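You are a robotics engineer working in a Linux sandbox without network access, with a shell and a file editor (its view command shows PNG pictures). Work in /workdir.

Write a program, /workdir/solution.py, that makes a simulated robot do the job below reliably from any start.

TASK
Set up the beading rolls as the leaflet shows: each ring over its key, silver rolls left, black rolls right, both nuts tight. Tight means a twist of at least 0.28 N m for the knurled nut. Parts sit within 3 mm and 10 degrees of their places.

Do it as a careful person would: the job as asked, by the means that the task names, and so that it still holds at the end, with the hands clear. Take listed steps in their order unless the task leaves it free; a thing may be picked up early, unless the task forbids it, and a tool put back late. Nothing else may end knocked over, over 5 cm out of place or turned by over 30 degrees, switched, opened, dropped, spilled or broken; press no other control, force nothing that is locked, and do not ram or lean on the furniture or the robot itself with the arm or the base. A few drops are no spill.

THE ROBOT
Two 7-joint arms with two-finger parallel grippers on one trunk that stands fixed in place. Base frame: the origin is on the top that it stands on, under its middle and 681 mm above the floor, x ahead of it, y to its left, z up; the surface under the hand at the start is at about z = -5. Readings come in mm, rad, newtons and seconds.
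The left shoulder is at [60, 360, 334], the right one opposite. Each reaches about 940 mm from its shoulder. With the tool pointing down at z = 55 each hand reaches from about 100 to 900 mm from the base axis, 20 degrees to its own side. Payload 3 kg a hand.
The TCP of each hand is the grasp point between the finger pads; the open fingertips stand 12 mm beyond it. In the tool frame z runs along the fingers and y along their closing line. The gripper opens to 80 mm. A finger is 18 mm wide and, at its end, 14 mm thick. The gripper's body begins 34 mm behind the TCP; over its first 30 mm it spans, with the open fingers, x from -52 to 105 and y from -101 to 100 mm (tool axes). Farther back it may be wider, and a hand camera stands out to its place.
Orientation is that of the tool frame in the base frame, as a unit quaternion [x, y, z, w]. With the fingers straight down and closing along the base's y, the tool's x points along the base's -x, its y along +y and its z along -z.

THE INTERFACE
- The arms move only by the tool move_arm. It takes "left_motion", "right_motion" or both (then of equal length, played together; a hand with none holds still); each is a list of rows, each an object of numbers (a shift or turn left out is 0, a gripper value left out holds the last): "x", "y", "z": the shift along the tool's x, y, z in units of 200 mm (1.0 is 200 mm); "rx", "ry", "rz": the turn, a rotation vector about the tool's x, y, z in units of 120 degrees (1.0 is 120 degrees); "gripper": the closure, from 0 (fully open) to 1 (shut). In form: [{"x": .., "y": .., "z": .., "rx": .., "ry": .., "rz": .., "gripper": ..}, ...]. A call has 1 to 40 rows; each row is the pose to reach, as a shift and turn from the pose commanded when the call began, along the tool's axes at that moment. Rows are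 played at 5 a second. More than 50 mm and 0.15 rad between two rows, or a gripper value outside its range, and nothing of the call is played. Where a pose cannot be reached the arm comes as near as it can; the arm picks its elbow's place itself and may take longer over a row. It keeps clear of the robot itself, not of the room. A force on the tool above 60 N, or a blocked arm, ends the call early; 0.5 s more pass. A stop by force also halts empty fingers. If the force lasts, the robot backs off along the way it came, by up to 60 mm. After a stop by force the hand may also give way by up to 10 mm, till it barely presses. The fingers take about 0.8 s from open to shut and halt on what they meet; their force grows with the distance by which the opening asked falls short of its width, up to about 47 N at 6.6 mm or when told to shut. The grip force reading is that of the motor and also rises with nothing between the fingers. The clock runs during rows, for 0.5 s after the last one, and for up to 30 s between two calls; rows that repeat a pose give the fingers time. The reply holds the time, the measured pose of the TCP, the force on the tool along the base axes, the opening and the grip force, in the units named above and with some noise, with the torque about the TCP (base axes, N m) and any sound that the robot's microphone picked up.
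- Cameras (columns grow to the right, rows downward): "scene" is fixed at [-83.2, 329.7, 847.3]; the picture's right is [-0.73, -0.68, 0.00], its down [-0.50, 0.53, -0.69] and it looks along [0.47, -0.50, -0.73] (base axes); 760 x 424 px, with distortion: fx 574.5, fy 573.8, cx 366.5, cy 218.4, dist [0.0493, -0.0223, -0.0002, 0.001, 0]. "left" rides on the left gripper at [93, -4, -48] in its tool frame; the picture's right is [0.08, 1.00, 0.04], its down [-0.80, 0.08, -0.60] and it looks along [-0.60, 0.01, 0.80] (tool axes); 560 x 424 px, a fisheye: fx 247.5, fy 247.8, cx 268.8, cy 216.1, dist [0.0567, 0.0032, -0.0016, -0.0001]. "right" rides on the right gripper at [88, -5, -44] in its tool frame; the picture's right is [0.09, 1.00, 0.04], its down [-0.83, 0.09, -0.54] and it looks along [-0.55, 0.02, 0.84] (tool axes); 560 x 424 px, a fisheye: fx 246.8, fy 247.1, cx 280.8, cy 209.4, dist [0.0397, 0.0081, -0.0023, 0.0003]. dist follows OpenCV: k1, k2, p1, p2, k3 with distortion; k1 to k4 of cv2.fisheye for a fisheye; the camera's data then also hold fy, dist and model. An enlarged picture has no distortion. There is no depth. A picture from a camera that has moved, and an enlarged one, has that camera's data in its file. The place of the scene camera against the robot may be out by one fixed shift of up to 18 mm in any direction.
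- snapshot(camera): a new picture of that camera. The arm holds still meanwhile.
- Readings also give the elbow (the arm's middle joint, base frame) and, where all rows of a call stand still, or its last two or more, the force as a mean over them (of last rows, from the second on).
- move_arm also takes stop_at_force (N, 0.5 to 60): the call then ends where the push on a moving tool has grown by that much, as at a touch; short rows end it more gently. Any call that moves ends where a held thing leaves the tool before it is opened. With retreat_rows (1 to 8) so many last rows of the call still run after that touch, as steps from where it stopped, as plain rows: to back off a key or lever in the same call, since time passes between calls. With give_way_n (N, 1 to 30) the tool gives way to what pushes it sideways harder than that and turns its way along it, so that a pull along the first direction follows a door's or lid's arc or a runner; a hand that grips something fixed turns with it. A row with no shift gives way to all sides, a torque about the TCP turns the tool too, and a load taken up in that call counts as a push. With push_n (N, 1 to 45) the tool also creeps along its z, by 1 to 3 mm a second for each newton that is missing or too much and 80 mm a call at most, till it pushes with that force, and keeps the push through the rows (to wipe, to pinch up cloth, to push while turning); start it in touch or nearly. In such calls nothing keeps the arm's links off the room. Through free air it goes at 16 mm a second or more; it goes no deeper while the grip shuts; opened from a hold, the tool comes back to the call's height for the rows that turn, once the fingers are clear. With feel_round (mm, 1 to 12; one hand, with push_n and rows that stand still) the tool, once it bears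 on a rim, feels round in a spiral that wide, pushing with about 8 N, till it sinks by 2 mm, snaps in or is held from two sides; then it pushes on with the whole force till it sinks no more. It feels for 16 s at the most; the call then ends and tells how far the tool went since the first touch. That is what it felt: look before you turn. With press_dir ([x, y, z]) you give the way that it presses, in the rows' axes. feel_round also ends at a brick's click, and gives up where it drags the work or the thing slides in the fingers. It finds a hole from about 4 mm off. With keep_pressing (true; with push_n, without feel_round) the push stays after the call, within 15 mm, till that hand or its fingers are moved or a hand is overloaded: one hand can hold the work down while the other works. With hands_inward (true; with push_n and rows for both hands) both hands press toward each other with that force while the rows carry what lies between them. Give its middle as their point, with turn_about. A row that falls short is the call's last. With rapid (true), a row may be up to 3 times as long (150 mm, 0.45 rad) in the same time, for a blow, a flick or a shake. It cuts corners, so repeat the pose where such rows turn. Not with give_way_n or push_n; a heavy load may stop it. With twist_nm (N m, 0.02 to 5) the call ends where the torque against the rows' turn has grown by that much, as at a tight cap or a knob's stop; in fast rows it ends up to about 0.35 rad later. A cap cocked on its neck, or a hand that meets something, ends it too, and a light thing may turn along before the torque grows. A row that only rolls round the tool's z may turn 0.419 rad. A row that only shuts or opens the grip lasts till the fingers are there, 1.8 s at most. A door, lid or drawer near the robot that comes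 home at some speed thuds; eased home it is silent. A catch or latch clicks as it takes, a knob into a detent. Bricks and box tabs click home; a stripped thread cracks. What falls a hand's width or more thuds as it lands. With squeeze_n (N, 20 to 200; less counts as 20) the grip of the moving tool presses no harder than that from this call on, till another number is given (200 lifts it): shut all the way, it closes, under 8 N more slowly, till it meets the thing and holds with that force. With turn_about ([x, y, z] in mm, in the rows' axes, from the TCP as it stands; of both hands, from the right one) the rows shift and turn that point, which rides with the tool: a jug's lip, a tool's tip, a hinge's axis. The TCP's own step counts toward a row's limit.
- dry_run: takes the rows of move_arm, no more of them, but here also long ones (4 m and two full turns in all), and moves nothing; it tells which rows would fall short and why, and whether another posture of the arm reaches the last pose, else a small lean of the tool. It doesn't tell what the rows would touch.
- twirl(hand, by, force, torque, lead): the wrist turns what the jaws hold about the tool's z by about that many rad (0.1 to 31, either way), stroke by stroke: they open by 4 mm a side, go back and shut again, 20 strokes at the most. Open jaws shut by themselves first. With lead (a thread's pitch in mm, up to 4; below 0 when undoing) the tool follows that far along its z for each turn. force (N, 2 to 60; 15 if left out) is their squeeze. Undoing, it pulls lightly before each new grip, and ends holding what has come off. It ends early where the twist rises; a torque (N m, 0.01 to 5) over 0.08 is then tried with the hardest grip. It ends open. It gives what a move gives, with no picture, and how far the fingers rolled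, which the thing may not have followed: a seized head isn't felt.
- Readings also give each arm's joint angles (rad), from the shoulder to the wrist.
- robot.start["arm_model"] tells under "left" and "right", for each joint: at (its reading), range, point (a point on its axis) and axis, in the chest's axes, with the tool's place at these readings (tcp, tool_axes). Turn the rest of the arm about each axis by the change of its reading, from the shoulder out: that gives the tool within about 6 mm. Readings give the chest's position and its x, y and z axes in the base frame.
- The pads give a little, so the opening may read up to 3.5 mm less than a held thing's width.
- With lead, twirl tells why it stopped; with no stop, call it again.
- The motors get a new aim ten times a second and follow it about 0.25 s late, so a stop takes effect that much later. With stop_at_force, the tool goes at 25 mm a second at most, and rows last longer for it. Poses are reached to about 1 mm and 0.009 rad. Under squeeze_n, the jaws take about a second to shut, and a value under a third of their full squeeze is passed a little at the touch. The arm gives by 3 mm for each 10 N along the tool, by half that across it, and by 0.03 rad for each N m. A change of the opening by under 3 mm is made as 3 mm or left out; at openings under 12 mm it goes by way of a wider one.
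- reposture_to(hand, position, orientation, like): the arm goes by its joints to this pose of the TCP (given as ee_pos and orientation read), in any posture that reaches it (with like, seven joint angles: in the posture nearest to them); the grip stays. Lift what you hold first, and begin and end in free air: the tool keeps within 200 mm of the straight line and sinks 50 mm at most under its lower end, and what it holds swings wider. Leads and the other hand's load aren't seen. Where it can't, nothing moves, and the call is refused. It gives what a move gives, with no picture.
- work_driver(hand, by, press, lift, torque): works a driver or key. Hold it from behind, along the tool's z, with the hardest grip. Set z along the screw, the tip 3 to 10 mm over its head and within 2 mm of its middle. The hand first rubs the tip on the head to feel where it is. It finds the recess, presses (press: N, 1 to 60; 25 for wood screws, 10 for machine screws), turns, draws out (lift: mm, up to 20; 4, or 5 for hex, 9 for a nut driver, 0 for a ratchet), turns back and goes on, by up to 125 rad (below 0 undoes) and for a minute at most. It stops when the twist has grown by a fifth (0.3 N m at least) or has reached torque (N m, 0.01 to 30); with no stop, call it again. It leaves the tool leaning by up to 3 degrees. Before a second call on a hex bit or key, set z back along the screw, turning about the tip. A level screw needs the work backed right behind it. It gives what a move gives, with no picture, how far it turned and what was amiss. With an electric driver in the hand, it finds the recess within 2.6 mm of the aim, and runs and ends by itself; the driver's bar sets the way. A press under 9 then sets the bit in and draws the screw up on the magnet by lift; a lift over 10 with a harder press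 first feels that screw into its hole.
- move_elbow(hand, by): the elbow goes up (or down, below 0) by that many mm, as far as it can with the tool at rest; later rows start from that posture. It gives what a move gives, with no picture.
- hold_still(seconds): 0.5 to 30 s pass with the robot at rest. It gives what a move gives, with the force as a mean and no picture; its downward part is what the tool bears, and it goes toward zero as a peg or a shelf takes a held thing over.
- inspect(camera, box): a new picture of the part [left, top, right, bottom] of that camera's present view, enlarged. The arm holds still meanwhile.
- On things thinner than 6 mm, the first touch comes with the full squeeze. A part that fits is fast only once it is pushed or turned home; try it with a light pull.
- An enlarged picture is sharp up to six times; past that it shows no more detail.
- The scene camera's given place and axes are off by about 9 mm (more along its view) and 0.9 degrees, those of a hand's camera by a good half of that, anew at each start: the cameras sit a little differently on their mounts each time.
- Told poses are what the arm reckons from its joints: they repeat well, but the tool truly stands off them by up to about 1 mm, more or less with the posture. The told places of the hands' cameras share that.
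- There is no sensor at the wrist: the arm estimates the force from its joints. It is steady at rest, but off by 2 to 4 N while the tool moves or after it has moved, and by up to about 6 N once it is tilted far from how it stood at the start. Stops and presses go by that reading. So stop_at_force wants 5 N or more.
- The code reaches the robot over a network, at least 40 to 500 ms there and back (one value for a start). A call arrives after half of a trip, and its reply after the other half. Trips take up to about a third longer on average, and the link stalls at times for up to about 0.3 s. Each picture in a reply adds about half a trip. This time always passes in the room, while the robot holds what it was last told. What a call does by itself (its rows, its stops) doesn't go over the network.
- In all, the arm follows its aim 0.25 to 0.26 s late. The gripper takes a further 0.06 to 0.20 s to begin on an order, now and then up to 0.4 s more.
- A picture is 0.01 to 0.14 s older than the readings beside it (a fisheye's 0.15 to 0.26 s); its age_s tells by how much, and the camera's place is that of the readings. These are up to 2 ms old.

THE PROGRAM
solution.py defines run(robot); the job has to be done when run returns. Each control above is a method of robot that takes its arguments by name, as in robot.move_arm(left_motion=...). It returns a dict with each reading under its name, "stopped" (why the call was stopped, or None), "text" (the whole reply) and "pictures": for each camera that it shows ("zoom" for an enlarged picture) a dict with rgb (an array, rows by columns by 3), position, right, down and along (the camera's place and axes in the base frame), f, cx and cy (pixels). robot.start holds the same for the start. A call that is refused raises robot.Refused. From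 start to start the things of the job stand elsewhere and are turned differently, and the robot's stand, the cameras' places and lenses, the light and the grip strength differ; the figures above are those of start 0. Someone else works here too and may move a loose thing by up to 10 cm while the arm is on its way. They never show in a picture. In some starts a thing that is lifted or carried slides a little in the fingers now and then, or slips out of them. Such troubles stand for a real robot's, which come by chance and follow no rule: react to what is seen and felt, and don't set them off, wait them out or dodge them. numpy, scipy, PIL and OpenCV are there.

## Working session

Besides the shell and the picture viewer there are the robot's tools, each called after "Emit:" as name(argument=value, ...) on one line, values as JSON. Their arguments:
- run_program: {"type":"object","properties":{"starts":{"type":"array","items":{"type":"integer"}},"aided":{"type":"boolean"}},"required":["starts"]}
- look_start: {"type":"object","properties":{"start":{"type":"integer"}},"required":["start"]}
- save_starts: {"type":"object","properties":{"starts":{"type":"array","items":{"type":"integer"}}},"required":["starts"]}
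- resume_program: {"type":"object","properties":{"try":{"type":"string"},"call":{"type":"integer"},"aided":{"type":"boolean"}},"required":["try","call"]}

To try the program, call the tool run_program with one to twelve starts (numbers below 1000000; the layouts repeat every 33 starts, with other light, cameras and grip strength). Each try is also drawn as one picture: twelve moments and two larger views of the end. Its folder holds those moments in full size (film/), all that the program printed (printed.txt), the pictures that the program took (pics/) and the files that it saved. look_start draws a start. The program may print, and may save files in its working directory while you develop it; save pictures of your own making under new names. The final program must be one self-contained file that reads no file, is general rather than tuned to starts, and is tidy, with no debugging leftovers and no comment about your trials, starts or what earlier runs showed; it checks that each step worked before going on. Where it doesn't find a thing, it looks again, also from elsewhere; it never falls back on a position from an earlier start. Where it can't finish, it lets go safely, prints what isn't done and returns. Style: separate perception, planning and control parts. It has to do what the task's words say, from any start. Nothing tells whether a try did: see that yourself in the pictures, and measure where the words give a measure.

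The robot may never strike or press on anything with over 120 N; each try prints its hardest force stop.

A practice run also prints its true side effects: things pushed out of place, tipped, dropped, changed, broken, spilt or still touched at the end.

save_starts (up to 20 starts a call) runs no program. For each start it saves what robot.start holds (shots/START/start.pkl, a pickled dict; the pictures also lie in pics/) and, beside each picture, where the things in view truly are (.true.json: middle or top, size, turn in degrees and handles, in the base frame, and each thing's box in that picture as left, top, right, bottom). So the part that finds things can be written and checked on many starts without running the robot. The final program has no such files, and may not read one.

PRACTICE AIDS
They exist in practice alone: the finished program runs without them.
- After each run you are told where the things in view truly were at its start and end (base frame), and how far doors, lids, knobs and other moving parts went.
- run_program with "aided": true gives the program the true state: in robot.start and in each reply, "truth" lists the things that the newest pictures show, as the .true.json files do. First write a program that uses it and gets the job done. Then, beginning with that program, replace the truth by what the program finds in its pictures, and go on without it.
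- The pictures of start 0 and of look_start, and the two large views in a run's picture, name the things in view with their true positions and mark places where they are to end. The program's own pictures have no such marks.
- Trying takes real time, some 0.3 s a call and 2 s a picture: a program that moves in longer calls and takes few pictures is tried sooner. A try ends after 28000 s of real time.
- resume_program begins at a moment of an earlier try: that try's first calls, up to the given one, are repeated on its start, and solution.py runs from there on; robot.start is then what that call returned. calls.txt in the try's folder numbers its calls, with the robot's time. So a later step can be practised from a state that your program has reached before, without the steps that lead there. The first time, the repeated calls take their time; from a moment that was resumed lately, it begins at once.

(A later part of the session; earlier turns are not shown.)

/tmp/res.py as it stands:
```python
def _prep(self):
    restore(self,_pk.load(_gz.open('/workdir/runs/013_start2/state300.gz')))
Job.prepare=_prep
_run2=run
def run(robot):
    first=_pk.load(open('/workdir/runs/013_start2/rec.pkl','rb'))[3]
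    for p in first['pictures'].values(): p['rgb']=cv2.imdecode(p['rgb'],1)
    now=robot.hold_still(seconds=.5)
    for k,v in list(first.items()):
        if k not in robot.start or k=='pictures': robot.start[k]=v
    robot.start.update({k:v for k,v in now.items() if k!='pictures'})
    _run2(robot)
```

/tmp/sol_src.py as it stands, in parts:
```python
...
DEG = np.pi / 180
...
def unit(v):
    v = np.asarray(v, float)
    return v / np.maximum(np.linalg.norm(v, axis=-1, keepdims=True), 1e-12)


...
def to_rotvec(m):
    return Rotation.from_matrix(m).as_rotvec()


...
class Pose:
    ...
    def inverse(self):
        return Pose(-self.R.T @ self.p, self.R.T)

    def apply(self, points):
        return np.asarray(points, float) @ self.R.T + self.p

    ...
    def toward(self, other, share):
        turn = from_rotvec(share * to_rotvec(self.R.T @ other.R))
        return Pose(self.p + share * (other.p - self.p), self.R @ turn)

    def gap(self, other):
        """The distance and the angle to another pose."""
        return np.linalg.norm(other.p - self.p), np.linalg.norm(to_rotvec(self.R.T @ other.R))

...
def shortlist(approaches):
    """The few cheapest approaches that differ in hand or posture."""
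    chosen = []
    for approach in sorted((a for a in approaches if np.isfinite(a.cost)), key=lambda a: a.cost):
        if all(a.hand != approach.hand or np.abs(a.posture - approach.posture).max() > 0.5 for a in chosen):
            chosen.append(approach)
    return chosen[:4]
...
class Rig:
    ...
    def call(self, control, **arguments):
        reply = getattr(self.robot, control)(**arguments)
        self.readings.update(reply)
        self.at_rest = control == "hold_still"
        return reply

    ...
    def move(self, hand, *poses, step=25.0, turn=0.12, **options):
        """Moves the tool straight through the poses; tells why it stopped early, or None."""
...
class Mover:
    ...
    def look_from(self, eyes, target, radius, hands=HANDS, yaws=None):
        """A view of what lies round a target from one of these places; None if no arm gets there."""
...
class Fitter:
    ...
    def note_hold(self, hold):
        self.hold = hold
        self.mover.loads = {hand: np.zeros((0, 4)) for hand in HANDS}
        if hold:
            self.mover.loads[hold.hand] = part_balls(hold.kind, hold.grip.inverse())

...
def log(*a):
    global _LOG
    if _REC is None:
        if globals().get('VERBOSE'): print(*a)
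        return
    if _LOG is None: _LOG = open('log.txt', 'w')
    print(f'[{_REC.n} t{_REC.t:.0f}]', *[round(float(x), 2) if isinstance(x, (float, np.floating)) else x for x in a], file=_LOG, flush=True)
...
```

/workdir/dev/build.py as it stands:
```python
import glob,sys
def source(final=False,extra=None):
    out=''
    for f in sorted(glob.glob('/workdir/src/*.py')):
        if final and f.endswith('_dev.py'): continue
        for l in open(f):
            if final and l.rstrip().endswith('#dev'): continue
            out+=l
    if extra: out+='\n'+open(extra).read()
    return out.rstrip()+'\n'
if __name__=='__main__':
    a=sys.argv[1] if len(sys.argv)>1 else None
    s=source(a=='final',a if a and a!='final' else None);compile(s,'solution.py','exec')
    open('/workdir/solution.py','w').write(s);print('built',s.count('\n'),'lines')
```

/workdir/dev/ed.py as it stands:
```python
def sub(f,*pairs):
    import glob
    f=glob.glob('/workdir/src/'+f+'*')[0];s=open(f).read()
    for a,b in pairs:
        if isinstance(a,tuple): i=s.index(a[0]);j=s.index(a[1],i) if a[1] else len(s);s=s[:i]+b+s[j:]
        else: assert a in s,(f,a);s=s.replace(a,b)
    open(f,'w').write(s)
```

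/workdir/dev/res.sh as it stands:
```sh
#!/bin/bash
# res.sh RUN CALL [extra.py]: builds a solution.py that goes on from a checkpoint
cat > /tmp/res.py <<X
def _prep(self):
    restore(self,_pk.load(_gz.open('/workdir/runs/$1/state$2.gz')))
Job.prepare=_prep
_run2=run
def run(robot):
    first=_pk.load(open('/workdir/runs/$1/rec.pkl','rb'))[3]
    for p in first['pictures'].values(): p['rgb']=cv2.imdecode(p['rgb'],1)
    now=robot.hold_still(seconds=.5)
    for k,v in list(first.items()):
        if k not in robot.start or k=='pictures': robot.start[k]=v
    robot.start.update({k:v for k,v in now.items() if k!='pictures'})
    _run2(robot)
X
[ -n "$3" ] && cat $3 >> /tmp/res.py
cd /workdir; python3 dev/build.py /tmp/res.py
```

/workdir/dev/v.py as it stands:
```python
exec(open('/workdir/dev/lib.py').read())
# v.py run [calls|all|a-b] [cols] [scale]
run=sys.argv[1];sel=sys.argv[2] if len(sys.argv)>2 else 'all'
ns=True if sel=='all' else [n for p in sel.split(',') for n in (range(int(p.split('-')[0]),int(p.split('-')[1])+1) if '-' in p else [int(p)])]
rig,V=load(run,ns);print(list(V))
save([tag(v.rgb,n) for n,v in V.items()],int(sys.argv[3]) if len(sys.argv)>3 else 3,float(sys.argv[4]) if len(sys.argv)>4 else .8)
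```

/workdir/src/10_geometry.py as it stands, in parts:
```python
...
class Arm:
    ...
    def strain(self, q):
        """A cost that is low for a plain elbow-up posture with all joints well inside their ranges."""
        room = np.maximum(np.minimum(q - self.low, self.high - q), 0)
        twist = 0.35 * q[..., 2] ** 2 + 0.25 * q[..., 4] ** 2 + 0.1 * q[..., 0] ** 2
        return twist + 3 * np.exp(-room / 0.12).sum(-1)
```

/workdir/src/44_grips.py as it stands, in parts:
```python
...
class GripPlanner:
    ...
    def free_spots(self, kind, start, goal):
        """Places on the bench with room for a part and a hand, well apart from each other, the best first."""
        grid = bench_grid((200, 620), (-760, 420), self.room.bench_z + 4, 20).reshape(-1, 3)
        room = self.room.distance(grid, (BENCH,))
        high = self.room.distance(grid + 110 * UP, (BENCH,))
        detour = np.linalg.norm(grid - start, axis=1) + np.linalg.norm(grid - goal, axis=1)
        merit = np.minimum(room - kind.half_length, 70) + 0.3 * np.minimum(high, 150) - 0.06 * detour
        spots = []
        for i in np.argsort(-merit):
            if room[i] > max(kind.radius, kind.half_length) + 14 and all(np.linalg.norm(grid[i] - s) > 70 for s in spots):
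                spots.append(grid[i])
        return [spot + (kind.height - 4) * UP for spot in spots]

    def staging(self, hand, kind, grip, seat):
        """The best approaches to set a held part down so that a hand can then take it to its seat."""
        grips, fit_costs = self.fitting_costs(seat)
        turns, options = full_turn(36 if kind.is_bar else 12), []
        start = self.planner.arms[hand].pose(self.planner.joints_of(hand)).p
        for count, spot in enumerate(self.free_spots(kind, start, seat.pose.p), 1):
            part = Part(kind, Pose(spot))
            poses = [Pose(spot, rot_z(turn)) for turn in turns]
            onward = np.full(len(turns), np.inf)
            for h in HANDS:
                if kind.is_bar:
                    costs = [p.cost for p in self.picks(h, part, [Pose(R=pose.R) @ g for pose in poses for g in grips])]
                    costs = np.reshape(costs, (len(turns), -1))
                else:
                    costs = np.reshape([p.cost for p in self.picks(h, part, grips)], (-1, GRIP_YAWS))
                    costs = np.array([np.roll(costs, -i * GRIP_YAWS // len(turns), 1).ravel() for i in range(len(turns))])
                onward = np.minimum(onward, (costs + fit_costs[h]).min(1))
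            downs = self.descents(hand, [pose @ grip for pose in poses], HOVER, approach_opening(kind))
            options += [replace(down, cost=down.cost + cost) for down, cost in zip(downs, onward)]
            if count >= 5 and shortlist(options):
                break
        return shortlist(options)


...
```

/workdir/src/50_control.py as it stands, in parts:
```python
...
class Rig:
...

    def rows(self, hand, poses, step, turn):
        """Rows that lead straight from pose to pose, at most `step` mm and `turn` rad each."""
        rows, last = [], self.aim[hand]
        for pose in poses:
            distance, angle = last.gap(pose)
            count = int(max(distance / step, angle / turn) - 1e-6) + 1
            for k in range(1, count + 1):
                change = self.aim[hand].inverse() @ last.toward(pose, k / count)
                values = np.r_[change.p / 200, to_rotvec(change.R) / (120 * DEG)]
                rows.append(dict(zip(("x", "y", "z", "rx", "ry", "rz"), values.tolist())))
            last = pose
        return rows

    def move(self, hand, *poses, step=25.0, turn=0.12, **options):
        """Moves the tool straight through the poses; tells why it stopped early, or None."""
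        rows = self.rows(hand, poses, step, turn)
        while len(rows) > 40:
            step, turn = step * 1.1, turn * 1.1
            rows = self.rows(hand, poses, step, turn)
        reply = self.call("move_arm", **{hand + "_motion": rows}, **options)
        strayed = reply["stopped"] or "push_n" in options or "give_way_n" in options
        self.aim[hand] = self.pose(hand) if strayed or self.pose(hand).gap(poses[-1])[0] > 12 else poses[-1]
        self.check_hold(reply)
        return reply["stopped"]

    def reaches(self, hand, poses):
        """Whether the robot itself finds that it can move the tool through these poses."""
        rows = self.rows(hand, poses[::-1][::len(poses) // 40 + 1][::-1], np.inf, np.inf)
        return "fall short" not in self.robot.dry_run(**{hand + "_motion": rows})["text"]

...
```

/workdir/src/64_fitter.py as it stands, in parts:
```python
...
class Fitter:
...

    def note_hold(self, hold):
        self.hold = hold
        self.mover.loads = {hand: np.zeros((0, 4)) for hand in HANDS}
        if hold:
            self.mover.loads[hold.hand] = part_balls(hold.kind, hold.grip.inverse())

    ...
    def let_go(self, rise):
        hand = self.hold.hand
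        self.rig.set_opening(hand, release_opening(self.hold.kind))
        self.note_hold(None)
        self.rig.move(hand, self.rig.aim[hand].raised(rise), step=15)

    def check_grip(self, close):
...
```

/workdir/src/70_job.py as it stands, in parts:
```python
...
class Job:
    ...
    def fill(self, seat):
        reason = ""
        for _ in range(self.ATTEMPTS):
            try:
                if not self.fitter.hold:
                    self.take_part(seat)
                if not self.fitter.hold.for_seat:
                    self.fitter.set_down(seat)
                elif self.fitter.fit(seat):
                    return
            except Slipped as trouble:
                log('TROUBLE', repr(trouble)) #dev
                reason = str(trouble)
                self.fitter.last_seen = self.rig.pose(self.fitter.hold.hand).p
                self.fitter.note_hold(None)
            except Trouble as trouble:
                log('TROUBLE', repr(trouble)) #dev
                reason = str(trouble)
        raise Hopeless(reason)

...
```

```bash
cd /workdir && cat > /tmp/e.py <<'X'
exec(open('/workdir/dev/ed.py').read())
sub('50',(('    def rows(self','    def move(self'),'''    def rows(self, hand, poses, step, turn):
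        """Rows, as shifts and turns, that lead straight from pose to pose, at most `step` mm and `turn` rad each."""
        rows, last = [], self.aim[hand]
        for pose in poses:
            distance, angle = last.gap(pose)
            count = int(max(distance / step, angle / turn) - 1e-6) + 1
            for k in range(1, count + 1):
                change = self.aim[hand].inverse() @ last.toward(pose, k / count)
                rows.append(np.r_[change.p, to_rotvec(change.R)])
            last = pose
        return np.array(rows)

    @staticmethod
    def motion(hand, rows):
        values = (rows / np.repeat([200, 120 * DEG], 3)).tolist()
        return {hand + "_motion": [dict(zip(("x", "y", "z", "rx", "ry", "rz"), row)) for row in values]}

'''),
('**{hand + "_motion": rows}, **options)\n        strayed','**self.motion(hand, rows), **options)\n        strayed'),
('''        return "fall short" not in self.robot.dry_run(**{hand + "_motion": rows})["text"]''',
'''        for before, turn in zip(rows[:, 3:], rows[1:, 3:]):
            turn[:] = min(turn, turn - 2 * np.pi * unit(turn), key=lambda same: np.linalg.norm(same - before))
        return "fall short" not in self.robot.dry_run(**self.motion(hand, rows))["text"]'''))
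sub('10',('''        return twist + 3 * np.exp(-room / 0.12).sum(-1)''','''        flipped_wrist = 20 * np.maximum(np.abs(q[..., 4]) - 1.6, 0) * (q[..., 5] < 0.3)
        return twist + flipped_wrist + 3 * np.exp(-room / 0.12).sum(-1)'''))
sub('44',('''        spots = []
        for i in np.argsort(-merit):''','''        for arm in self.planner.arms.values():
            merit -= 0.4 * np.maximum(340 - np.linalg.norm((grid - arm.shoulder)[:, :2], axis=1), 0)
        spots = []
        for i in np.argsort(-merit):'''),
('''            if count >= 5 and shortlist(options):''','''            if min(option.cost for option in options) < np.min(list(fit_costs.values())) + 0.6 * count:'''))
sub('64',('''        self.note_hold(None)
        for _ in range(4):
            reply = rig.call("twirl", hand=hand, by=20, lead=2.0, torque=0.36)''','''        self.note_hold(None)
        for _ in range(6):
            reply = rig.call("twirl", hand=hand, by=31, lead=1.75, torque=0.36)'''),
('''    def note_hold(self, hold):
        self.hold = hold
''','''    def note_hold(self, hold):
        if self.hold:
            self.last_seen = self.rig.pose(self.hold.hand).p
        self.hold = hold
'''))
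sub('70',('''                self.fitter.last_seen = self.rig.pose(self.fitter.hold.hand).p
''',''))
X
python3 /tmp/e.py; cp runs/015_start2/state66.gz runs/013_start2/state366.gz; dev/res.sh 013_start2 366
```

```text
built 2350 lines
```

Emit:
resume_program(try="015_start2", call=367, aided=true)

```text
start 2: the program ran to its end; ended at 1087 s after 63 calls; force stops 0; side effects: none; picture: runs/016_start2/film.png
truly, at the start (base frame, mm): long spacer middle [412.0, -183.0, 11.0], turned -89.0 degrees; triple ridged roll middle [367.0, -249.0, 11.0], turned -152.0 degrees; short spacer middle [266.0, -300.0, 7.0], turned -80.0 degrees; twin ridged roll middle [417.0, 69.0, 13.0], turned -130.0 degrees; brass bush middle [301.0, 128.0, 7.0], turned 128.0 degrees; long spacer middle [467.0, 209.0, 11.0], turned 119.0 degrees; triple grooved roll middle [478.0, 141.0, 11.0], turned 113.0 degrees; short spacer middle [129.0, -68.0, 7.0], turned -30.0 degrees; twin grooved roll middle [178.0, -193.0, 13.0], turned -50.0 degrees; brass bush middle [235.0, -517.0, 7.0], turned -130.0 degrees; steady bridge middle [413.0, -463.0, 7.0], turned -144.0 degrees; rim guide middle [308.0, 207.0, 13.0], turned -65.0 degrees; knurled nut middle [244.0, -441.0, 8.0], turned -149.0 degrees; knurled nut middle [422.0, -327.0, 8.0], turned 41.0 degrees; leaflet middle [575.0, -119.0, 119.0], turned -89.0 degrees; deionised water jug middle [603.0, -548.0, 127.0], turned 121.0 degrees
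truly, at the end (base frame, mm): long spacer middle [298.0, -158.0, 32.0], turned 90.0 degrees; triple ridged roll middle [296.0, -94.0, 57.0], turned -92.0 degrees; short spacer middle [296.0, -94.0, 77.0], turned -89.0 degrees; twin ridged roll middle [296.0, -94.0, 99.0], turned -88.0 degrees; brass bush middle [296.0, -93.0, 121.0], turned -88.0 degrees; long spacer middle [296.0, -93.0, 32.0], turned -88.0 degrees; triple grooved roll middle [298.0, -158.0, 57.0], turned -88.0 degrees; short spacer middle [298.0, -159.0, 77.0], turned -89.0 degrees; twin grooved roll middle [298.0, -159.0, 99.0], turned -89.0 degrees; brass bush middle [298.0, -158.0, 121.0], turned -89.0 degrees; steady bridge middle [297.0, -127.0, 137.0], turned -88.0 degrees; rim guide middle [247.0, -127.0, 34.0], turned 91.0 degrees; knurled nut middle [298.0, -158.0, 153.0], turned -175.0 degrees; knurled nut middle [296.0, -94.0, 153.0], turned -150.0 degrees; leaflet middle [575.0, -119.0, 119.0], turned -89.0 degrees
The roll set is assembled.
```

```bash
cd /workdir && cut -c1-200 runs/016_start2/log.txt | tail -42
```

```text
[0 t0] === SEAT right knurled nut cpu 0.98
[0 t0] approach right [ 244.9  -440.02   15.96] cost 2.08 [-0.16  0.06 -0.28  2.82  0.08  1.04  0.01]
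[2 t828] way right 28 [[296, -93, 208], [293, -110, 204], [274, -243, 236], [245, -440, 86]] off 0.0 [-0.13  0.06 -0.32  2.82  0.09  1.04  0.  ]
[5 t830] measure knurled nut [-0.7  -0.24  0.29] dz 0.29 dyaw 0.0 q 0.68
[7 t835] grasp -0.61
[8 t837] approach right [ 380.   -480.     15.96] cost 3.7 [ 0.05  0.18 -0.14  2.65 -0.88  0.92 -0.38]
[10 t842] way right 20 [[244, -440, 86], [244, -440, 86], [380, -480, 86], [380, -480, 86]] off 0.01 [ 0.07  0.18 -0.16  2.65 -0.87  0.92 -0.38]
[12 t843] held [-0.66  0.07 -1.23] [ 0.29 -0.19  0.  ] q 0.7
[15 t850] approach right [ 380.   -480.     13.08] cost 3.13 [-0.45  0.03  0.09  2.9  -0.01  0.22 -0.53]
[19 t858] way right 10 [[389, -485, 145], [389, -485, 208], [391, -467, 325], [395, -427, 440]] off 0.01 [ 0.17 -0.5  -0.05  2.31 -0.5   1.72 -0.9 ]
[20 t859] hop right 1 0.01 [-0.43 -0.7   0.06  2.43  0.04  1.41 -0.56]
[22 t862] way right 11 [[381, -474, 440], [381, -475, 417], [380, -480, 111], [380, -480, 83]] off 0.05 [-0.42  0.03  0.06  2.9   0.    0.21 -0.54]
[25 t865] measure knurled nut [-0.65 -0.22 -0.1 ] dz -0.1 dyaw 0.0 q 0.8
[27 t870] grasp -1.01
[28 t871] approach right [ 298.15 -157.9   158.36] cost 2.01 [-0.01 -0.71  0.85  2.92  0.69  0.87 -3.14]
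[30 t879] way right 35 [[379, -480, 83], [379, -480, 247], [302, -173, 247], [298, -158, 203]] off 0.01 [ 0.65 -0.53  0.07  2.96  0.05  0.71 -2.68]
[32 t880] held [0.49 0.01 0.12] [ 0.01  0.23 -0.  ] q 0.78
[32 t880] tip [-0.39 -0.    0.  ] 0.94
[34 t884]     move_arm {'stopped': 'stopped in row 7 (right hand): the force on the tool changed by as much as was asked'}
[34 t884] nut on tip [-0.07  0.09 12.02] [ 1.2 -2.2  1.2] [ 0.65 -0.42  0.07  2.99  0.05  0.57 -2.67]
[35 t950]     twirl {'fingers rolled': 20.769, 'strokes': 7}
[35 t950] twirl [0.33 0.09 8.02] [-0.1 -1.5  0. ] [-0.07  0.04  0.02] [ 0.07 -0.51  0.79  2.96  0.61  0.65  2.01] 48.5
[36 t1014]     twirl {'fingers rolled': 15.708, 'strokes': 6}
[36 t1014] twirl [0.63 0.49 4.12] [ 1.5 -1.6  1.7] [ 0.09  0.31 -0.08] [ 0.12 -0.47  0.73  2.97  0.57  0.61  2.06] 48.1
[37 t1050]     twirl {'stopped': 'the twist at the wrist rose to the torque asked for', 'fingers rolled': 5.445, 'strokes': 4}
[37 t1050] twirl [ 0.83 -0.01  2.42] [ 1.6 -1.8  2.5] [ 0.04  0.36 -0.07] [ 0.3  -0.42  0.52  2.98  0.38  0.56  1.13] 48.1
[40 t1053] SEATED right knurled nut [-0.56  0.18  0.41] 0.0 q 0.74
[40 t1053] === SEAT rim guide cpu 8.79
[40 t1053] approach right [326.87 165.86  19.58] cost 1.5 [-0.01  0.89  1.06  2.21  1.    0.14  0.87]
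[42 t1056] way right 13 [[298, -158, 211], [299, -145, 220], [327, 166, 178], [327, 166, 90]] off 0.01 [0.41 0.59 0.6  2.15 1.49 0.48 0.63]
[45 t1059] measure rim guide [-1.67  1.07 -0.97] dz -0.97 dyaw 0.07 q 0.87
[47 t1064] grasp 0.19
[48 t1066] approach right [245.46 -82.    39.78] cost 0.36 [ 1.01  0.37  0.15  2.35 -0.4   1.32 -0.14]
[51 t1075] way right 40 [[325, 167, 89], [325, 165, 328], [264, -24, 328], [245, -82, 87]] off 0.01 [ 0.4   0.5   0.75  2.33 -0.61  1.44  0.05]
[53 t1076] held [-0.42  0.09 -0.37] [-0.08 -0.14 -0.22] q 0.92
[53 t1076] tip [-0.51  0.14  0.  ] 0.67
[55 t1079] slide [-0.45  0.13  0.31] [ 2.3 -4.3  4.1]
[56 t1080] slide [-0.05 -0.37  0.42] [ 1.5 -4.   4.9]
[60 t1084] SEATED rim guide [-0.44  0.11 -0.  ] -0.09 q 0.88
[62 t1087] way right 13 [[245, -82, 87], [246, -83, 188], [325, -143, 455], [329, -147, 440]] off 0.0 [ 0.25 -0.55  0.49  2.26 -0.13  1.66 -0.94]
[62 t1087] real 235.17 cpu 9.96
```

View /workdir/runs/016_start2/film.png

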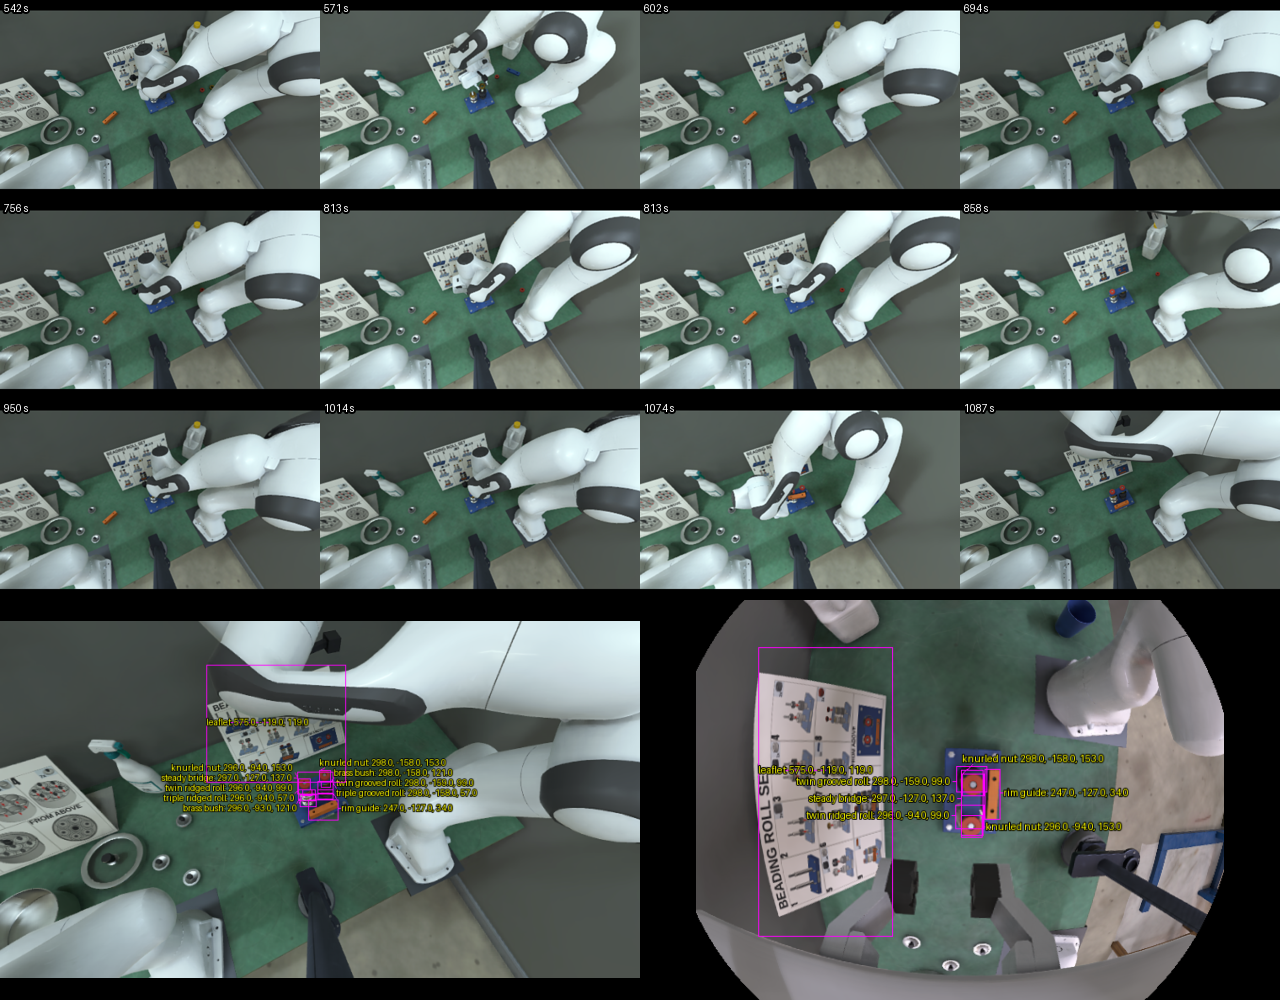

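```bash
cd /workdir
cat > /tmp/e.py <<'X'
exec(open('/workdir/dev/ed.py').read())
sub('64',('lead=1.75','lead=2.15 * self.fixture.stretch'))
X
python3 /tmp/e.py; cat > exp/leaf.py <<'X'
_as=after_survey
def after_survey(job,views):
    _as(job,views);F=job.scout.fixture;L=F.pose.apply([270,30,100])
    v=job.mover.look_from([L+[-260,dy,260] for dy in(0,60,-60,120)],L,230);log('LEAFLET')
    if v: cv2.imwrite('leaflet.png',v.rgb[...,::-1])
X
python3 dev/build.py exp/leaf.py; python3 dev/v.py 016_start2 45,53,60 3 0.8
```

```text
built 2343 lines
[45, 53, 60]
```

View /workdir/view/m.png

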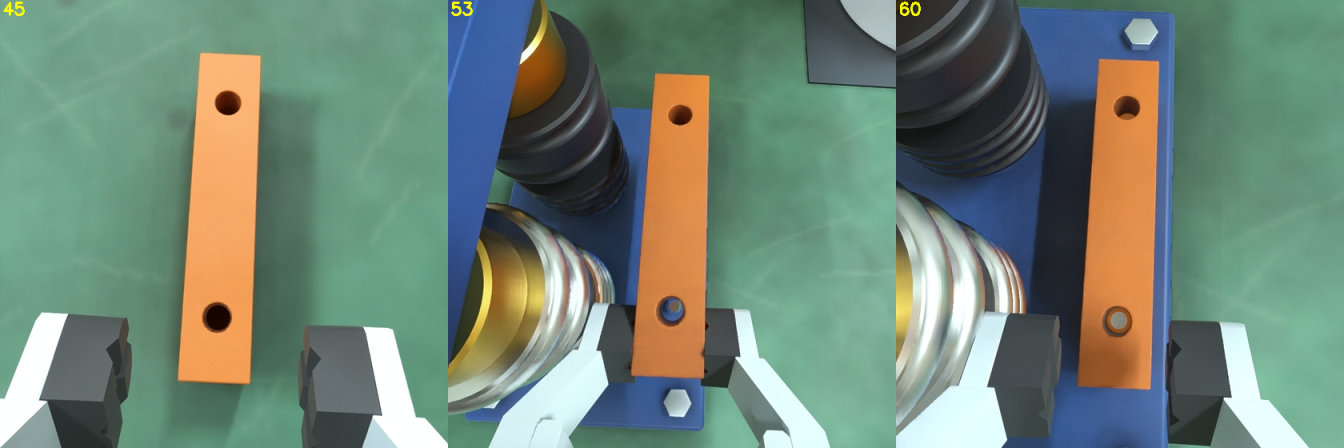

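Emit:
run_program(starts=[0,3,4,5,6,7,9,10,11,12], aided=true)

```text
start 0: the program ran to its end; ended at 844 s after 423 calls; force stops 0; side effects: none; picture: runs/017_start0/film.png
truly, at the start (base frame, mm): long spacer middle [451.0, 178.0, 7.0], turned 20.0 degrees; triple ridged roll middle [467.0, -402.0, 7.0], turned -20.0 degrees; short spacer middle [415.0, -321.0, 3.0], turned 150.0 degrees; twin ridged roll middle [305.0, -292.0, 9.0], turned 5.0 degrees; brass bush middle [281.0, -412.0, 3.0], turned 80.0 degrees; long spacer middle [164.0, -108.0, 7.0], turned 125.0 degrees; triple grooved roll middle [492.0, 98.0, 7.0], turned 103.0 degrees; twin grooved roll middle [384.0, 83.0, 9.0], turned -33.0 degrees; brass bush middle [424.0, -47.0, 3.0], turned -140.0 degrees; steady bridge middle [347.0, -574.0, 3.0], turned 25.0 degrees; rim guide middle [436.0, 255.0, 9.0], turned -34.0 degrees; knurled nut middle [241.0, -163.0, 4.0], turned -114.0 degrees; knurled nut middle [189.0, -378.0, 4.0], turned 69.0 degrees; spray bottle middle [643.0, 244.0, 123.0], turned -114.0 degrees; leaflet middle [638.0, -113.0, 117.0], turned -85.0 degrees; deionised water jug middle [601.0, -544.0, 124.0], turned -20.0 degrees
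truly, at the end (base frame, mm): long spacer middle [330.0, -90.0, 27.0], turned -84.0 degrees; triple ridged roll middle [330.0, -90.0, 51.0], turned -87.0 degrees; short spacer middle [330.0, -90.0, 70.0], turned -87.0 degrees; twin ridged roll middle [305.0, -292.0, 9.0], turned 5.0 degrees; brass bush middle [281.0, -412.0, 3.0], turned 80.0 degrees; long spacer middle [334.0, -162.0, 27.0], turned -88.0 degrees; triple grooved roll middle [334.0, -162.0, 51.0], turned -87.0 degrees; short spacer middle [335.0, -162.0, 70.0], turned -87.0 degrees; twin grooved roll middle [384.0, 83.0, 9.0], turned -33.0 degrees; brass bush middle [424.0, -47.0, 3.0], turned -140.0 degrees; steady bridge middle [347.0, -574.0, 3.0], turned 25.0 degrees; rim guide middle [436.0, 255.0, 9.0], turned -34.0 degrees; knurled nut middle [241.0, -163.0, 4.0], turned -114.0 degrees; knurled nut middle [189.0, -378.0, 4.0], turned 69.0 degrees; spray bottle middle [643.0, 244.0, 123.0], turned -114.0 degrees
Not done: left twin ridged roll, right twin grooved roll, left brass bush, right brass bush, steady bridge, left knurled nut, right knurled nut, rim guide - it is not where it was seen

start 3: the program ran to its end; ended at 1186 s after 472 calls; force stops 0; side effects: none; picture: runs/017_start3/film.png
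truly, at the start (base frame, mm): long spacer middle [165.0, 71.0, 4.0], turned 146.0 degrees; triple ridged roll middle [190.0, -185.0, 4.0], turned 108.0 degrees; short spacer middle [396.0, -35.0, -1.0], turned 98.0 degrees; twin ridged roll middle [321.0, 200.0, 6.0], turned -155.0 degrees; brass bush middle [371.0, -109.0, -1.0], turned -171.0 degrees; long spacer middle [533.0, -309.0, 4.0], turned -143.0 degrees; triple grooved roll middle [173.0, 139.0, 4.0], turned -70.0 degrees; short spacer middle [211.0, 257.0, -1.0], turned -33.0 degrees; twin grooved roll middle [154.0, -125.0, 6.0], turned -87.0 degrees; brass bush middle [387.0, -262.0, -1.0], turned -173.0 degrees; steady bridge middle [325.0, -273.0, -1.0], turned 77.0 degrees; rim guide middle [336.0, 363.0, 6.0], turned 124.0 degrees; knurled nut middle [388.0, 215.0, 0.0], turned 116.0 degrees; knurled nut middle [109.0, -53.0, 0.0], turned 168.0 degrees; leaflet middle [550.0, 26.0, 119.0], turned -86.0 degrees; deionised water jug middle [549.0, 449.0, 118.0], turned -52.0 degrees
truly, at the end (base frame, mm): long spacer middle [293.0, 22.0, 25.0], turned -87.0 degrees; triple ridged roll middle [293.0, 22.0, 51.0], turned -89.0 degrees; short spacer middle [295.0, -49.0, 72.0], turned -89.0 degrees; twin ridged roll middle [293.0, 22.0, 95.0], turned -88.0 degrees; brass bush middle [294.0, -49.0, 117.0], turned -88.0 degrees; long spacer middle [295.0, -49.0, 25.0], turned -87.0 degrees; triple grooved roll middle [295.0, -49.0, 51.0], turned -86.0 degrees; short spacer middle [293.0, 22.0, 72.0], turned -88.0 degrees; twin grooved roll middle [294.0, -49.0, 95.0], turned -89.0 degrees; brass bush middle [293.0, 22.0, 117.0], turned -89.0 degrees; steady bridge middle [293.0, -13.0, 133.0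], turned 91.0 degrees; rim guide middle [239.0, -16.0, 27.0], turned 91.0 degrees; knurled nut middle [293.0, 22.0, 150.0], turned -128.0 degrees; knurled nut middle [295.0, -49.0, 150.0], turned -95.0 degrees
The roll set is assembled.

start 4: the program did not end by itself; ended at 121 s after 95 calls; force stops 0; side effects: none; picture: runs/017_start4/film.png
truly, at the start (base frame, mm): long spacer middle [434.0, 236.0, 4.0], turned 167.0 degrees; triple ridged roll middle [418.0, -191.0, 4.0], turned -130.0 degrees; short spacer middle [92.0, 142.0, -1.0], turned 107.0 degrees; twin ridged roll middle [132.0, -160.0, 6.0], turned 132.0 degrees; brass bush middle [405.0, 137.0, -1.0], turned -43.0 degrees; long spacer middle [346.0, -461.0, 4.0], turned -17.0 degrees; triple grooved roll middle [272.0, -259.0, 4.0], turned 78.0 degrees; short spacer middle [373.0, -264.0, -1.0], turned -50.0 degrees; twin grooved roll middle [190.0, 36.0, 6.0], turned 118.0 degrees; brass bush middle [384.0, -125.0, -1.0], turned 37.0 degrees; steady bridge middle [472.0, -433.0, -1.0], turned 77.0 degrees; rim guide middle [303.0, 206.0, 6.0], turned 7.0 degrees; knurled nut middle [408.0, 0.0, 0.0], turned 32.0 degrees; knurled nut middle [455.0, -242.0, 0.0], turned 159.0 degrees; spray bottle middle [515.0, -599.0, 120.0], turned -160.0 degrees; leaflet middle [589.0, -72.0, 114.0], turned -87.0 degrees
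truly, at the end (base frame, mm): long spacer middle [434.0, 236.0, 4.0], turned 167.0 degrees; triple ridged roll middle [418.0, -191.0, 4.0], turned -130.0 degrees; short spacer middle [92.0, 142.0, -1.0], turned 107.0 degrees; twin ridged roll middle [132.0, -160.0, 6.0], turned 132.0 degrees; brass bush middle [405.0, 137.0, -1.0], turned -43.0 degrees; long spacer middle [346.0, -461.0, 4.0], turned -17.0 degrees; triple grooved roll middle [272.0, -259.0, 4.0], turned 78.0 degrees; short spacer middle [373.0, -264.0, -1.0], turned -50.0 degrees; twin grooved roll middle [190.0, 36.0, 6.0], turned 118.0 degrees; brass bush middle [384.0, -125.0, -1.0], turned 37.0 degrees; steady bridge middle [472.0, -433.0, -1.0], turned 77.0 degrees; rim guide middle [303.0, 206.0, 6.0], turned 7.0 degrees; knurled nut middle [408.0, 0.0, 0.0], turned 32.0 degrees; knurled nut middle [455.0, -242.0, 0.0], turned 159.0 degrees; leaflet middle [589.0, -72.0, 114.0], turned -87.0 degrees

start 5: the program did not end by itself; ended at 136 s after 93 calls; force stops 0; side effects: none; picture: runs/017_start5/film.png
truly, at the start (base frame, mm): long spacer middle [426.0, -202.0, 7.0], turned 166.0 degrees; triple ridged roll middle [447.0, -427.0, 7.0], turned -30.0 degrees; short spacer middle [174.0, 85.0, 2.0], turned 66.0 degrees; twin ridged roll middle [324.0, -311.0, 9.0], turned -93.0 degrees; brass bush middle [209.0, 201.0, 2.0], turned 57.0 degrees; long spacer middle [80.0, -97.0, 7.0], turned -151.0 degrees; triple grooved roll middle [386.0, 156.0, 7.0], turned 140.0 degrees; short spacer middle [298.0, 207.0, 2.0], turned -120.0 degrees; twin grooved roll middle [288.0, 84.0, 9.0], turned 106.0 degrees; brass bush middle [221.0, -63.0, 2.0], turned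 136.0 degrees; steady bridge middle [281.0, -435.0, 2.0], turned 61.0 degrees; rim guide middle [539.0, 162.0, 9.0], turned -4.0 degrees; knurled nut middle [491.0, 279.0, 3.0], turned -6.0 degrees; knurled nut middle [183.0, -112.0, 3.0], turned -86.0 degrees; deionised water jug middle [645.0, -483.0, 125.0], turned -156.0 degrees; leaflet middle [615.0, -92.0, 125.0], turned -87.0 degrees
truly, at the end (base frame, mm): long spacer middle [426.0, -202.0, 7.0], turned 166.0 degrees; triple ridged roll middle [447.0, -427.0, 7.0], turned -30.0 degrees; short spacer middle [174.0, 85.0, 2.0], turned 66.0 degrees; twin ridged roll middle [324.0, -311.0, 9.0], turned -93.0 degrees; brass bush middle [209.0, 201.0, 2.0], turned 57.0 degrees; long spacer middle [80.0, -97.0, 7.0], turned -151.0 degrees; triple grooved roll middle [386.0, 156.0, 7.0], turned 140.0 degrees; short spacer middle [298.0, 207.0, 2.0], turned -120.0 degrees; twin grooved roll middle [288.0, 84.0, 9.0], turned 106.0 degrees; brass bush middle [221.0, -63.0, 2.0], turned 136.0 degrees; steady bridge middle [281.0, -435.0, 2.0], turned 61.0 degrees; rim guide middle [539.0, 162.0, 9.0], turned -4.0 degrees; knurled nut middle [491.0, 279.0, 3.0], turned -6.0 degrees; knurled nut middle [183.0, -112.0, 3.0], turned -86.0 degrees; leaflet middle [615.0, -92.0, 125.0], turned -87.0 degrees

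start 6: the program ran to its end; ended at 1546 s after 587 calls; force stops 0; side effects: br guide is still touched; picture: runs/017_start6/film.png
truly, at the start (base frame, mm): long spacer middle [364.0, -557.0, 8.0], turned -142.0 degrees; triple ridged roll middle [317.0, -287.0, 8.0], turned -9.0 degrees; short spacer middle [393.0, 70.0, 3.0], turned 71.0 degrees; twin ridged roll middle [412.0, -315.0, 10.0], turned 39.0 degrees; brass bush middle [429.0, -497.0, 3.0], turned 27.0 degrees; long spacer middle [205.0, 183.0, 8.0], turned 55.0 degrees; triple grooved roll middle [560.0, 144.0, 8.0], turned 151.0 degrees; short spacer middle [205.0, -86.0, 3.0], turned 62.0 degrees; twin grooved roll middle [218.0, -477.0, 10.0], turned 49.0 degrees; brass bush middle [466.0, 164.0, 3.0], turned 7.0 degrees; steady bridge middle [108.0, -218.0, 3.0], turned -94.0 degrees; rim guide middle [200.0, 293.0, 10.0], turned -5.0 degrees; knurled nut middle [120.0, -38.0, 4.0], turned -13.0 degrees; knurled nut middle [395.0, -428.0, 4.0], turned 0.0 degrees; deionised water jug middle [568.0, -621.0, 138.0], turned 23.0 degrees; leaflet middle [622.0, -132.0, 130.0], turned -89.0 degrees
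truly, at the end (base frame, mm): long spacer middle [333.0, -153.0, 30.0], turned -90.0 degrees; triple ridged roll middle [332.0, -73.0, 57.0], turned -94.0 degrees; short spacer middle [333.0, -73.0, 78.0], turned -90.0 degrees; twin ridged roll middle [332.0, -73.0, 101.0], turned -90.0 degrees; brass bush middle [332.0, -153.0, 125.0], turned -90.0 degrees; long spacer middle [332.0, -73.0, 30.0], turned -91.0 degrees; triple grooved roll middle [333.0, -153.0, 57.0], turned -89.0 degrees; short spacer middle [332.0, -153.0, 78.0], turned -90.0 degrees; twin grooved roll middle [332.0, -153.0, 101.0], turned -91.0 degrees; brass bush middle [333.0, -73.0, 125.0], turned -90.0 degrees; steady bridge middle [334.0, -113.0, 141.0], turned 90.0 degrees; rim guide middle [320.0, -395.0, 400.0], turned 40.0 degrees; knurled nut middle [333.0, -153.0, 158.0], turned 152.0 degrees; knurled nut middle [333.0, -72.0, 158.0], turned 130.0 degrees
Not done: rim guide - no arm gets there

start 7: the program ran to its end; ended at 853 s after 479 calls; force stops 4, the hardest at 257 N; side effects: none; picture: runs/017_start7/film.png
truly, at the start (base frame, mm): long spacer middle [197.0, 17.0, 11.0], turned -18.0 degrees; triple ridged roll middle [270.0, -79.0, 11.0], turned 14.0 degrees; short spacer middle [161.0, 172.0, 6.0], turned 162.0 degrees; twin ridged roll middle [371.0, -247.0, 13.0], turned 27.0 degrees; brass bush middle [252.0, 329.0, 6.0], turned 94.0 degrees; long spacer middle [382.0, 379.0, 11.0], turned 58.0 degrees; triple grooved roll middle [97.0, -171.0, 11.0], turned -23.0 degrees; short spacer middle [366.0, -65.0, 6.0], turned 147.0 degrees; twin grooved roll middle [376.0, 159.0, 13.0], turned -38.0 degrees; brass bush middle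 [154.0, 93.0, 6.0], turned -129.0 degrees; steady bridge middle [284.0, -378.0, 6.0], turned 64.0 degrees; rim guide middle [204.0, 483.0, 13.0], turned -61.0 degrees; knurled nut middle [48.0, 184.0, 7.0], turned 124.0 degrees; knurled nut middle [86.0, -73.0, 7.0], turned -9.0 degrees; deionised water jug middle [594.0, -303.0, 130.0], turned -78.0 degrees; leaflet middle [535.0, 117.0, 127.0], turned -83.0 degrees
truly, at the end (base frame, mm): triple ridged roll middle [283.0, 114.0, 60.0], turned -80.0 degrees; twin ridged roll middle [283.0, 113.0, 105.0], turned -83.0 degrees; brass bush middle [284.0, 113.0, 128.0], turned -83.0 degrees; long spacer middle [283.0, 113.0, 34.0], turned -84.0 degrees; triple grooved roll middle [292.0, 40.0, 60.0], turned -83.0 degrees; short spacer middle [283.0, 113.0, 81.0], turned -83.0 degrees; twin grooved roll middle [292.0, 40.0, 105.0], turned -84.0 degrees; brass bush middle [293.0, 40.0, 128.0], turned -84.0 degrees; steady bridge middle [288.0, 76.0, 144.0], turned 97.0 degrees; rim guide middle [204.0, 483.0, 13.0], turned -61.0 degrees; knurled nut middle [36.0, 107.0, 7.0], turned -135.0 degrees; knurled nut middle [11.0, -134.0, 7.0], turned -11.0 degrees
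Not done: right knurled nut, rim guide - no arm gets there

start 9: the program ran to its end; ended at 1115 s after 440 calls; force stops 0; side effects: none; picture: runs/017_start9/film.png
truly, at the start (base frame, mm): long spacer middle [450.0, 314.0, 10.0], turned 110.0 degrees; triple ridged roll middle [207.0, -151.0, 10.0], turned 165.0 degrees; short spacer middle [468.0, -309.0, 5.0], turned 0.0 degrees; twin ridged roll middle [256.0, -275.0, 13.0], turned 5.0 degrees; brass bush middle [426.0, -100.0, 5.0], turned -145.0 degrees; long spacer middle [352.0, 442.0, 10.0], turned 176.0 degrees; triple grooved roll middle [271.0, 249.0, 10.0], turned 44.0 degrees; short spacer middle [422.0, 30.0, 5.0], turned -20.0 degrees; twin grooved roll middle [256.0, 354.0, 13.0], turned -120.0 degrees; brass bush middle [151.0, 41.0, 5.0], turned 50.0 degrees; steady bridge middle [392.0, -451.0, 5.0], turned 41.0 degrees; rim guide middle [45.0, 193.0, 13.0], turned 12.0 degrees; knurled nut middle [149.0, -36.0, 6.0], turned -59.0 degrees; knurled nut middle [401.0, -299.0, 6.0], turned -17.0 degrees; leaflet middle [578.0, 55.0, 145.0], turned -86.0 degrees; spray bottle middle [589.0, 458.0, 137.0], turned 27.0 degrees
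truly, at the end (base frame, mm): long spacer middle [286.0, 72.0, 34.0], turned -86.0 degrees; triple ridged roll middle [286.0, 72.0, 61.0], turned -87.0 degrees; short spacer middle [286.0, 73.0, 83.0], turned -85.0 degrees; twin ridged roll middle [286.0, 72.0, 107.0], turned -86.0 degrees; brass bush middle [286.0, 72.0, 131.0], turned -86.0 degrees; long spacer middle [292.0, -7.0, 34.0], turned -84.0 degrees; triple grooved roll middle [292.0, -7.0, 61.0], turned -85.0 degrees; short spacer middle [293.0, -7.0, 83.0], turned -86.0 degrees; twin grooved roll middle [292.0, -7.0, 107.0], turned -85.0 degrees; brass bush middle [292.0, -7.0, 131.0], turned -86.0 degrees; steady bridge middle [290.0, 33.0, 148.0], turned 94.0 degrees; rim guide middle [45.0, 193.0, 13.0], turned 12.0 degrees; knurled nut middle [292.0, -7.0, 165.0], turned -118.0 degrees; knurled nut middle [286.0, 72.0, 165.0], turned -167.0 degrees
Not done: rim guide - no hand can take it

start 10: the program ran to its end; ended at 443 s after 254 calls; force stops 0; side effects: none; picture: runs/017_start10/film.png
truly, at the start (base frame, mm): long spacer middle [341.0, 48.0, 9.0], turned -157.0 degrees; triple ridged roll middle [447.0, -132.0, 9.0], turned -140.0 degrees; short spacer middle [215.0, -390.0, 4.0], turned -65.0 degrees; twin ridged roll middle [414.0, 14.0, 10.0], turned -102.0 degrees; brass bush middle [261.0, -24.0, 4.0], turned -104.0 degrees; long spacer middle [287.0, -451.0, 9.0], turned -26.0 degrees; triple grooved roll middle [376.0, 118.0, 9.0], turned 159.0 degrees; short spacer middle [397.0, -349.0, 4.0], turned -10.0 degrees; twin grooved roll middle [189.0, -169.0, 10.0], turned 79.0 degrees; brass bush middle [446.0, -306.0, 4.0], turned -174.0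 degrees; steady bridge middle [371.0, -616.0, 4.0], turned -35.0 degrees; rim guide middle [310.0, 211.0, 10.0], turned -114.0 degrees; knurled nut middle [433.0, -402.0, 5.0], turned -36.0 degrees; knurled nut middle [181.0, 53.0, 5.0], turned 127.0 degrees; leaflet middle [612.0, -207.0, 128.0], turned -92.0 degrees; cup lid middle [492.0, 352.0, 9.0], turned 45.0 degrees
truly, at the end (base frame, mm): long spacer middle [322.0, -155.0, 28.0], turned -90.0 degrees; triple ridged roll middle [447.0, -132.0, 9.0], turned -140.0 degrees; short spacer middle [215.0, -390.0, 4.0], turned -65.0 degrees; twin ridged roll middle [414.0, 14.0, 10.0], turned -102.0 degrees; brass bush middle [261.0, -24.0, 4.0], turned -104.0 degrees; long spacer middle [322.0, -221.0, 28.0], turned -93.0 degrees; triple grooved roll middle [376.0, 118.0, 9.0], turned 159.0 degrees; short spacer middle [397.0, -349.0, 4.0], turned -10.0 degrees; twin grooved roll middle [189.0, -169.0, 10.0], turned 79.0 degrees; brass bush middle [446.0, -306.0, 4.0], turned -174.0 degrees; steady bridge middle [371.0, -616.0, 4.0], turned -35.0 degrees; rim guide middle [310.0, 211.0, 10.0], turned -114.0 degrees; knurled nut middle [433.0, -402.0, 5.0], turned -36.0 degrees; knurled nut middle [181.0, 53.0, 5.0], turned 127.0 degrees; deionised water jug middle [106.0, -652.0, 127.0], turned 59.0 degrees
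Not done: left triple ridged roll, right triple grooved roll, left short spacer, right short spacer, left twin ridged roll, right twin grooved roll, left brass bush, right brass bush, steady bridge, left knurled nut, right knurled nut, rim guide - it is not to be seen on the bench

start 11: the program ran to its end; ended at 1014 s after 383 calls; force stops 0; side effects: none; picture: runs/017_start11/film.png
truly, at the start (base frame, mm): long spacer middle [275.0, -404.0, 9.0], turned 42.0 degrees; triple ridged roll middle [467.0, -14.0, 9.0], turned -112.0 degrees; short spacer middle [457.0, 313.0, 3.0], turned 134.0 degrees; twin ridged roll middle [257.0, 190.0, 11.0], turned 123.0 degrees; brass bush middle [634.0, -380.0, 3.0], turned -78.0 degrees; long spacer middle [225.0, -311.0, 9.0], turned -30.0 degrees; triple grooved roll middle [376.0, -307.0, 9.0], turned -146.0 degrees; short spacer middle [478.0, -318.0, 3.0], turned -6.0 degrees; twin grooved roll middle [303.0, 50.0, 11.0], turned -79.0 degrees; brass bush middle [444.0, -389.0, 3.0], turned 65.0 degrees; steady bridge middle [336.0, -535.0, 3.0], turned -43.0 degrees; rim guide middle [537.0, -192.0, 11.0], turned -78.0 degrees; knurled nut middle [508.0, 130.0, 4.0], turned 159.0 degrees; knurled nut middle [541.0, -441.0, 4.0], turned 73.0 degrees; leaflet middle [706.0, -31.0, 141.0], turned -88.0 degrees
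truly, at the end (base frame, mm): long spacer middle [393.0, -211.0, 33.0], turned -85.0 degrees; triple ridged roll middle [386.0, -138.0, 61.0], turned -85.0 degrees; short spacer middle [387.0, -137.0, 83.0], turned -85.0 degrees; twin ridged roll middle [387.0, -137.0, 108.0], turned -85.0 degrees; brass bush middle [387.0, -138.0, 133.0], turned -85.0 degrees; long spacer middle [387.0, -138.0, 33.0], turned -86.0 degrees; triple grooved roll middle [393.0, -211.0, 61.0], turned -85.0 degrees; short spacer middle [394.0, -211.0, 83.0], turned -88.0 degrees; twin grooved roll middle [393.0, -210.0, 108.0], turned -85.0 degrees; brass bush middle [393.0, -211.0, 133.0], turned -86.0 degrees; steady bridge middle [389.0, -174.0, 150.0], turned -85.0 degrees; rim guide middle [537.0, -192.0, 11.0], turned -78.0 degrees; knurled nut middle [393.0, -211.0, 168.0], turned 9.0 degrees; knurled nut middle [387.0, -138.0, 169.0], turned -40.0 degrees
Not done: rim guide - no hand can take it

start 12: the program did not end by itself; ended at 153 s after 93 calls; force stops 0; side effects: none; picture: runs/017_start12/film.png
truly, at the start (base frame, mm): long spacer middle [322.0, 48.0, 5.0], turned -15.0 degrees; triple ridged roll middle [543.0, -394.0, 5.0], turned -158.0 degrees; short spacer middle [448.0, -318.0, 0.0], turned -149.0 degrees; twin ridged roll middle [452.0, -53.0, 7.0], turned -135.0 degrees; brass bush middle [462.0, -129.0, 0.0], turned -128.0 degrees; long spacer middle [155.0, 204.0, 5.0], turned -68.0 degrees; triple grooved roll middle [551.0, 185.0, 5.0], turned 104.0 degrees; short spacer middle [131.0, -214.0, 0.0], turned -137.0 degrees; twin grooved roll middle [426.0, -207.0, 7.0], turned 101.0 degrees; brass bush middle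 [252.0, -312.0, 0.0], turned -176.0 degrees; steady bridge middle [384.0, -458.0, 0.0], turned 50.0 degrees; rim guide middle [439.0, 266.0, 7.0], turned -109.0 degrees; knurled nut middle [552.0, 276.0, 1.0], turned 6.0 degrees; knurled nut middle [428.0, 108.0, 1.0], turned -117.0 degrees; leaflet middle [621.0, -81.0, 119.0], turned -89.0 degrees
truly, at the end (base frame, mm): long spacer middle [322.0, 48.0, 5.0], turned -15.0 degrees; triple ridged roll middle [543.0, -394.0, 5.0], turned -158.0 degrees; short spacer middle [448.0, -318.0, 0.0], turned -149.0 degrees; twin ridged roll middle [452.0, -53.0, 7.0], turned -135.0 degrees; brass bush middle [462.0, -129.0, 0.0], turned -128.0 degrees; long spacer middle [155.0, 204.0, 5.0], turned -68.0 degrees; triple grooved roll middle [551.0, 185.0, 5.0], turned 104.0 degrees; short spacer middle [131.0, -214.0, 0.0], turned -137.0 degrees; twin grooved roll middle [426.0, -207.0, 7.0], turned 101.0 degrees; brass bush middle [252.0, -312.0, 0.0], turned -176.0 degrees; steady bridge middle [384.0, -458.0, 0.0], turned 50.0 degrees; rim guide middle [439.0, 266.0, 7.0], turned -109.0 degrees; knurled nut middle [552.0, 276.0, 1.0], turned 6.0 degrees; knurled nut middle [428.0, 108.0, 1.0], turned -117.0 degrees; leaflet middle [621.0, -81.0, 119.0], turned -89.0 degrees
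```

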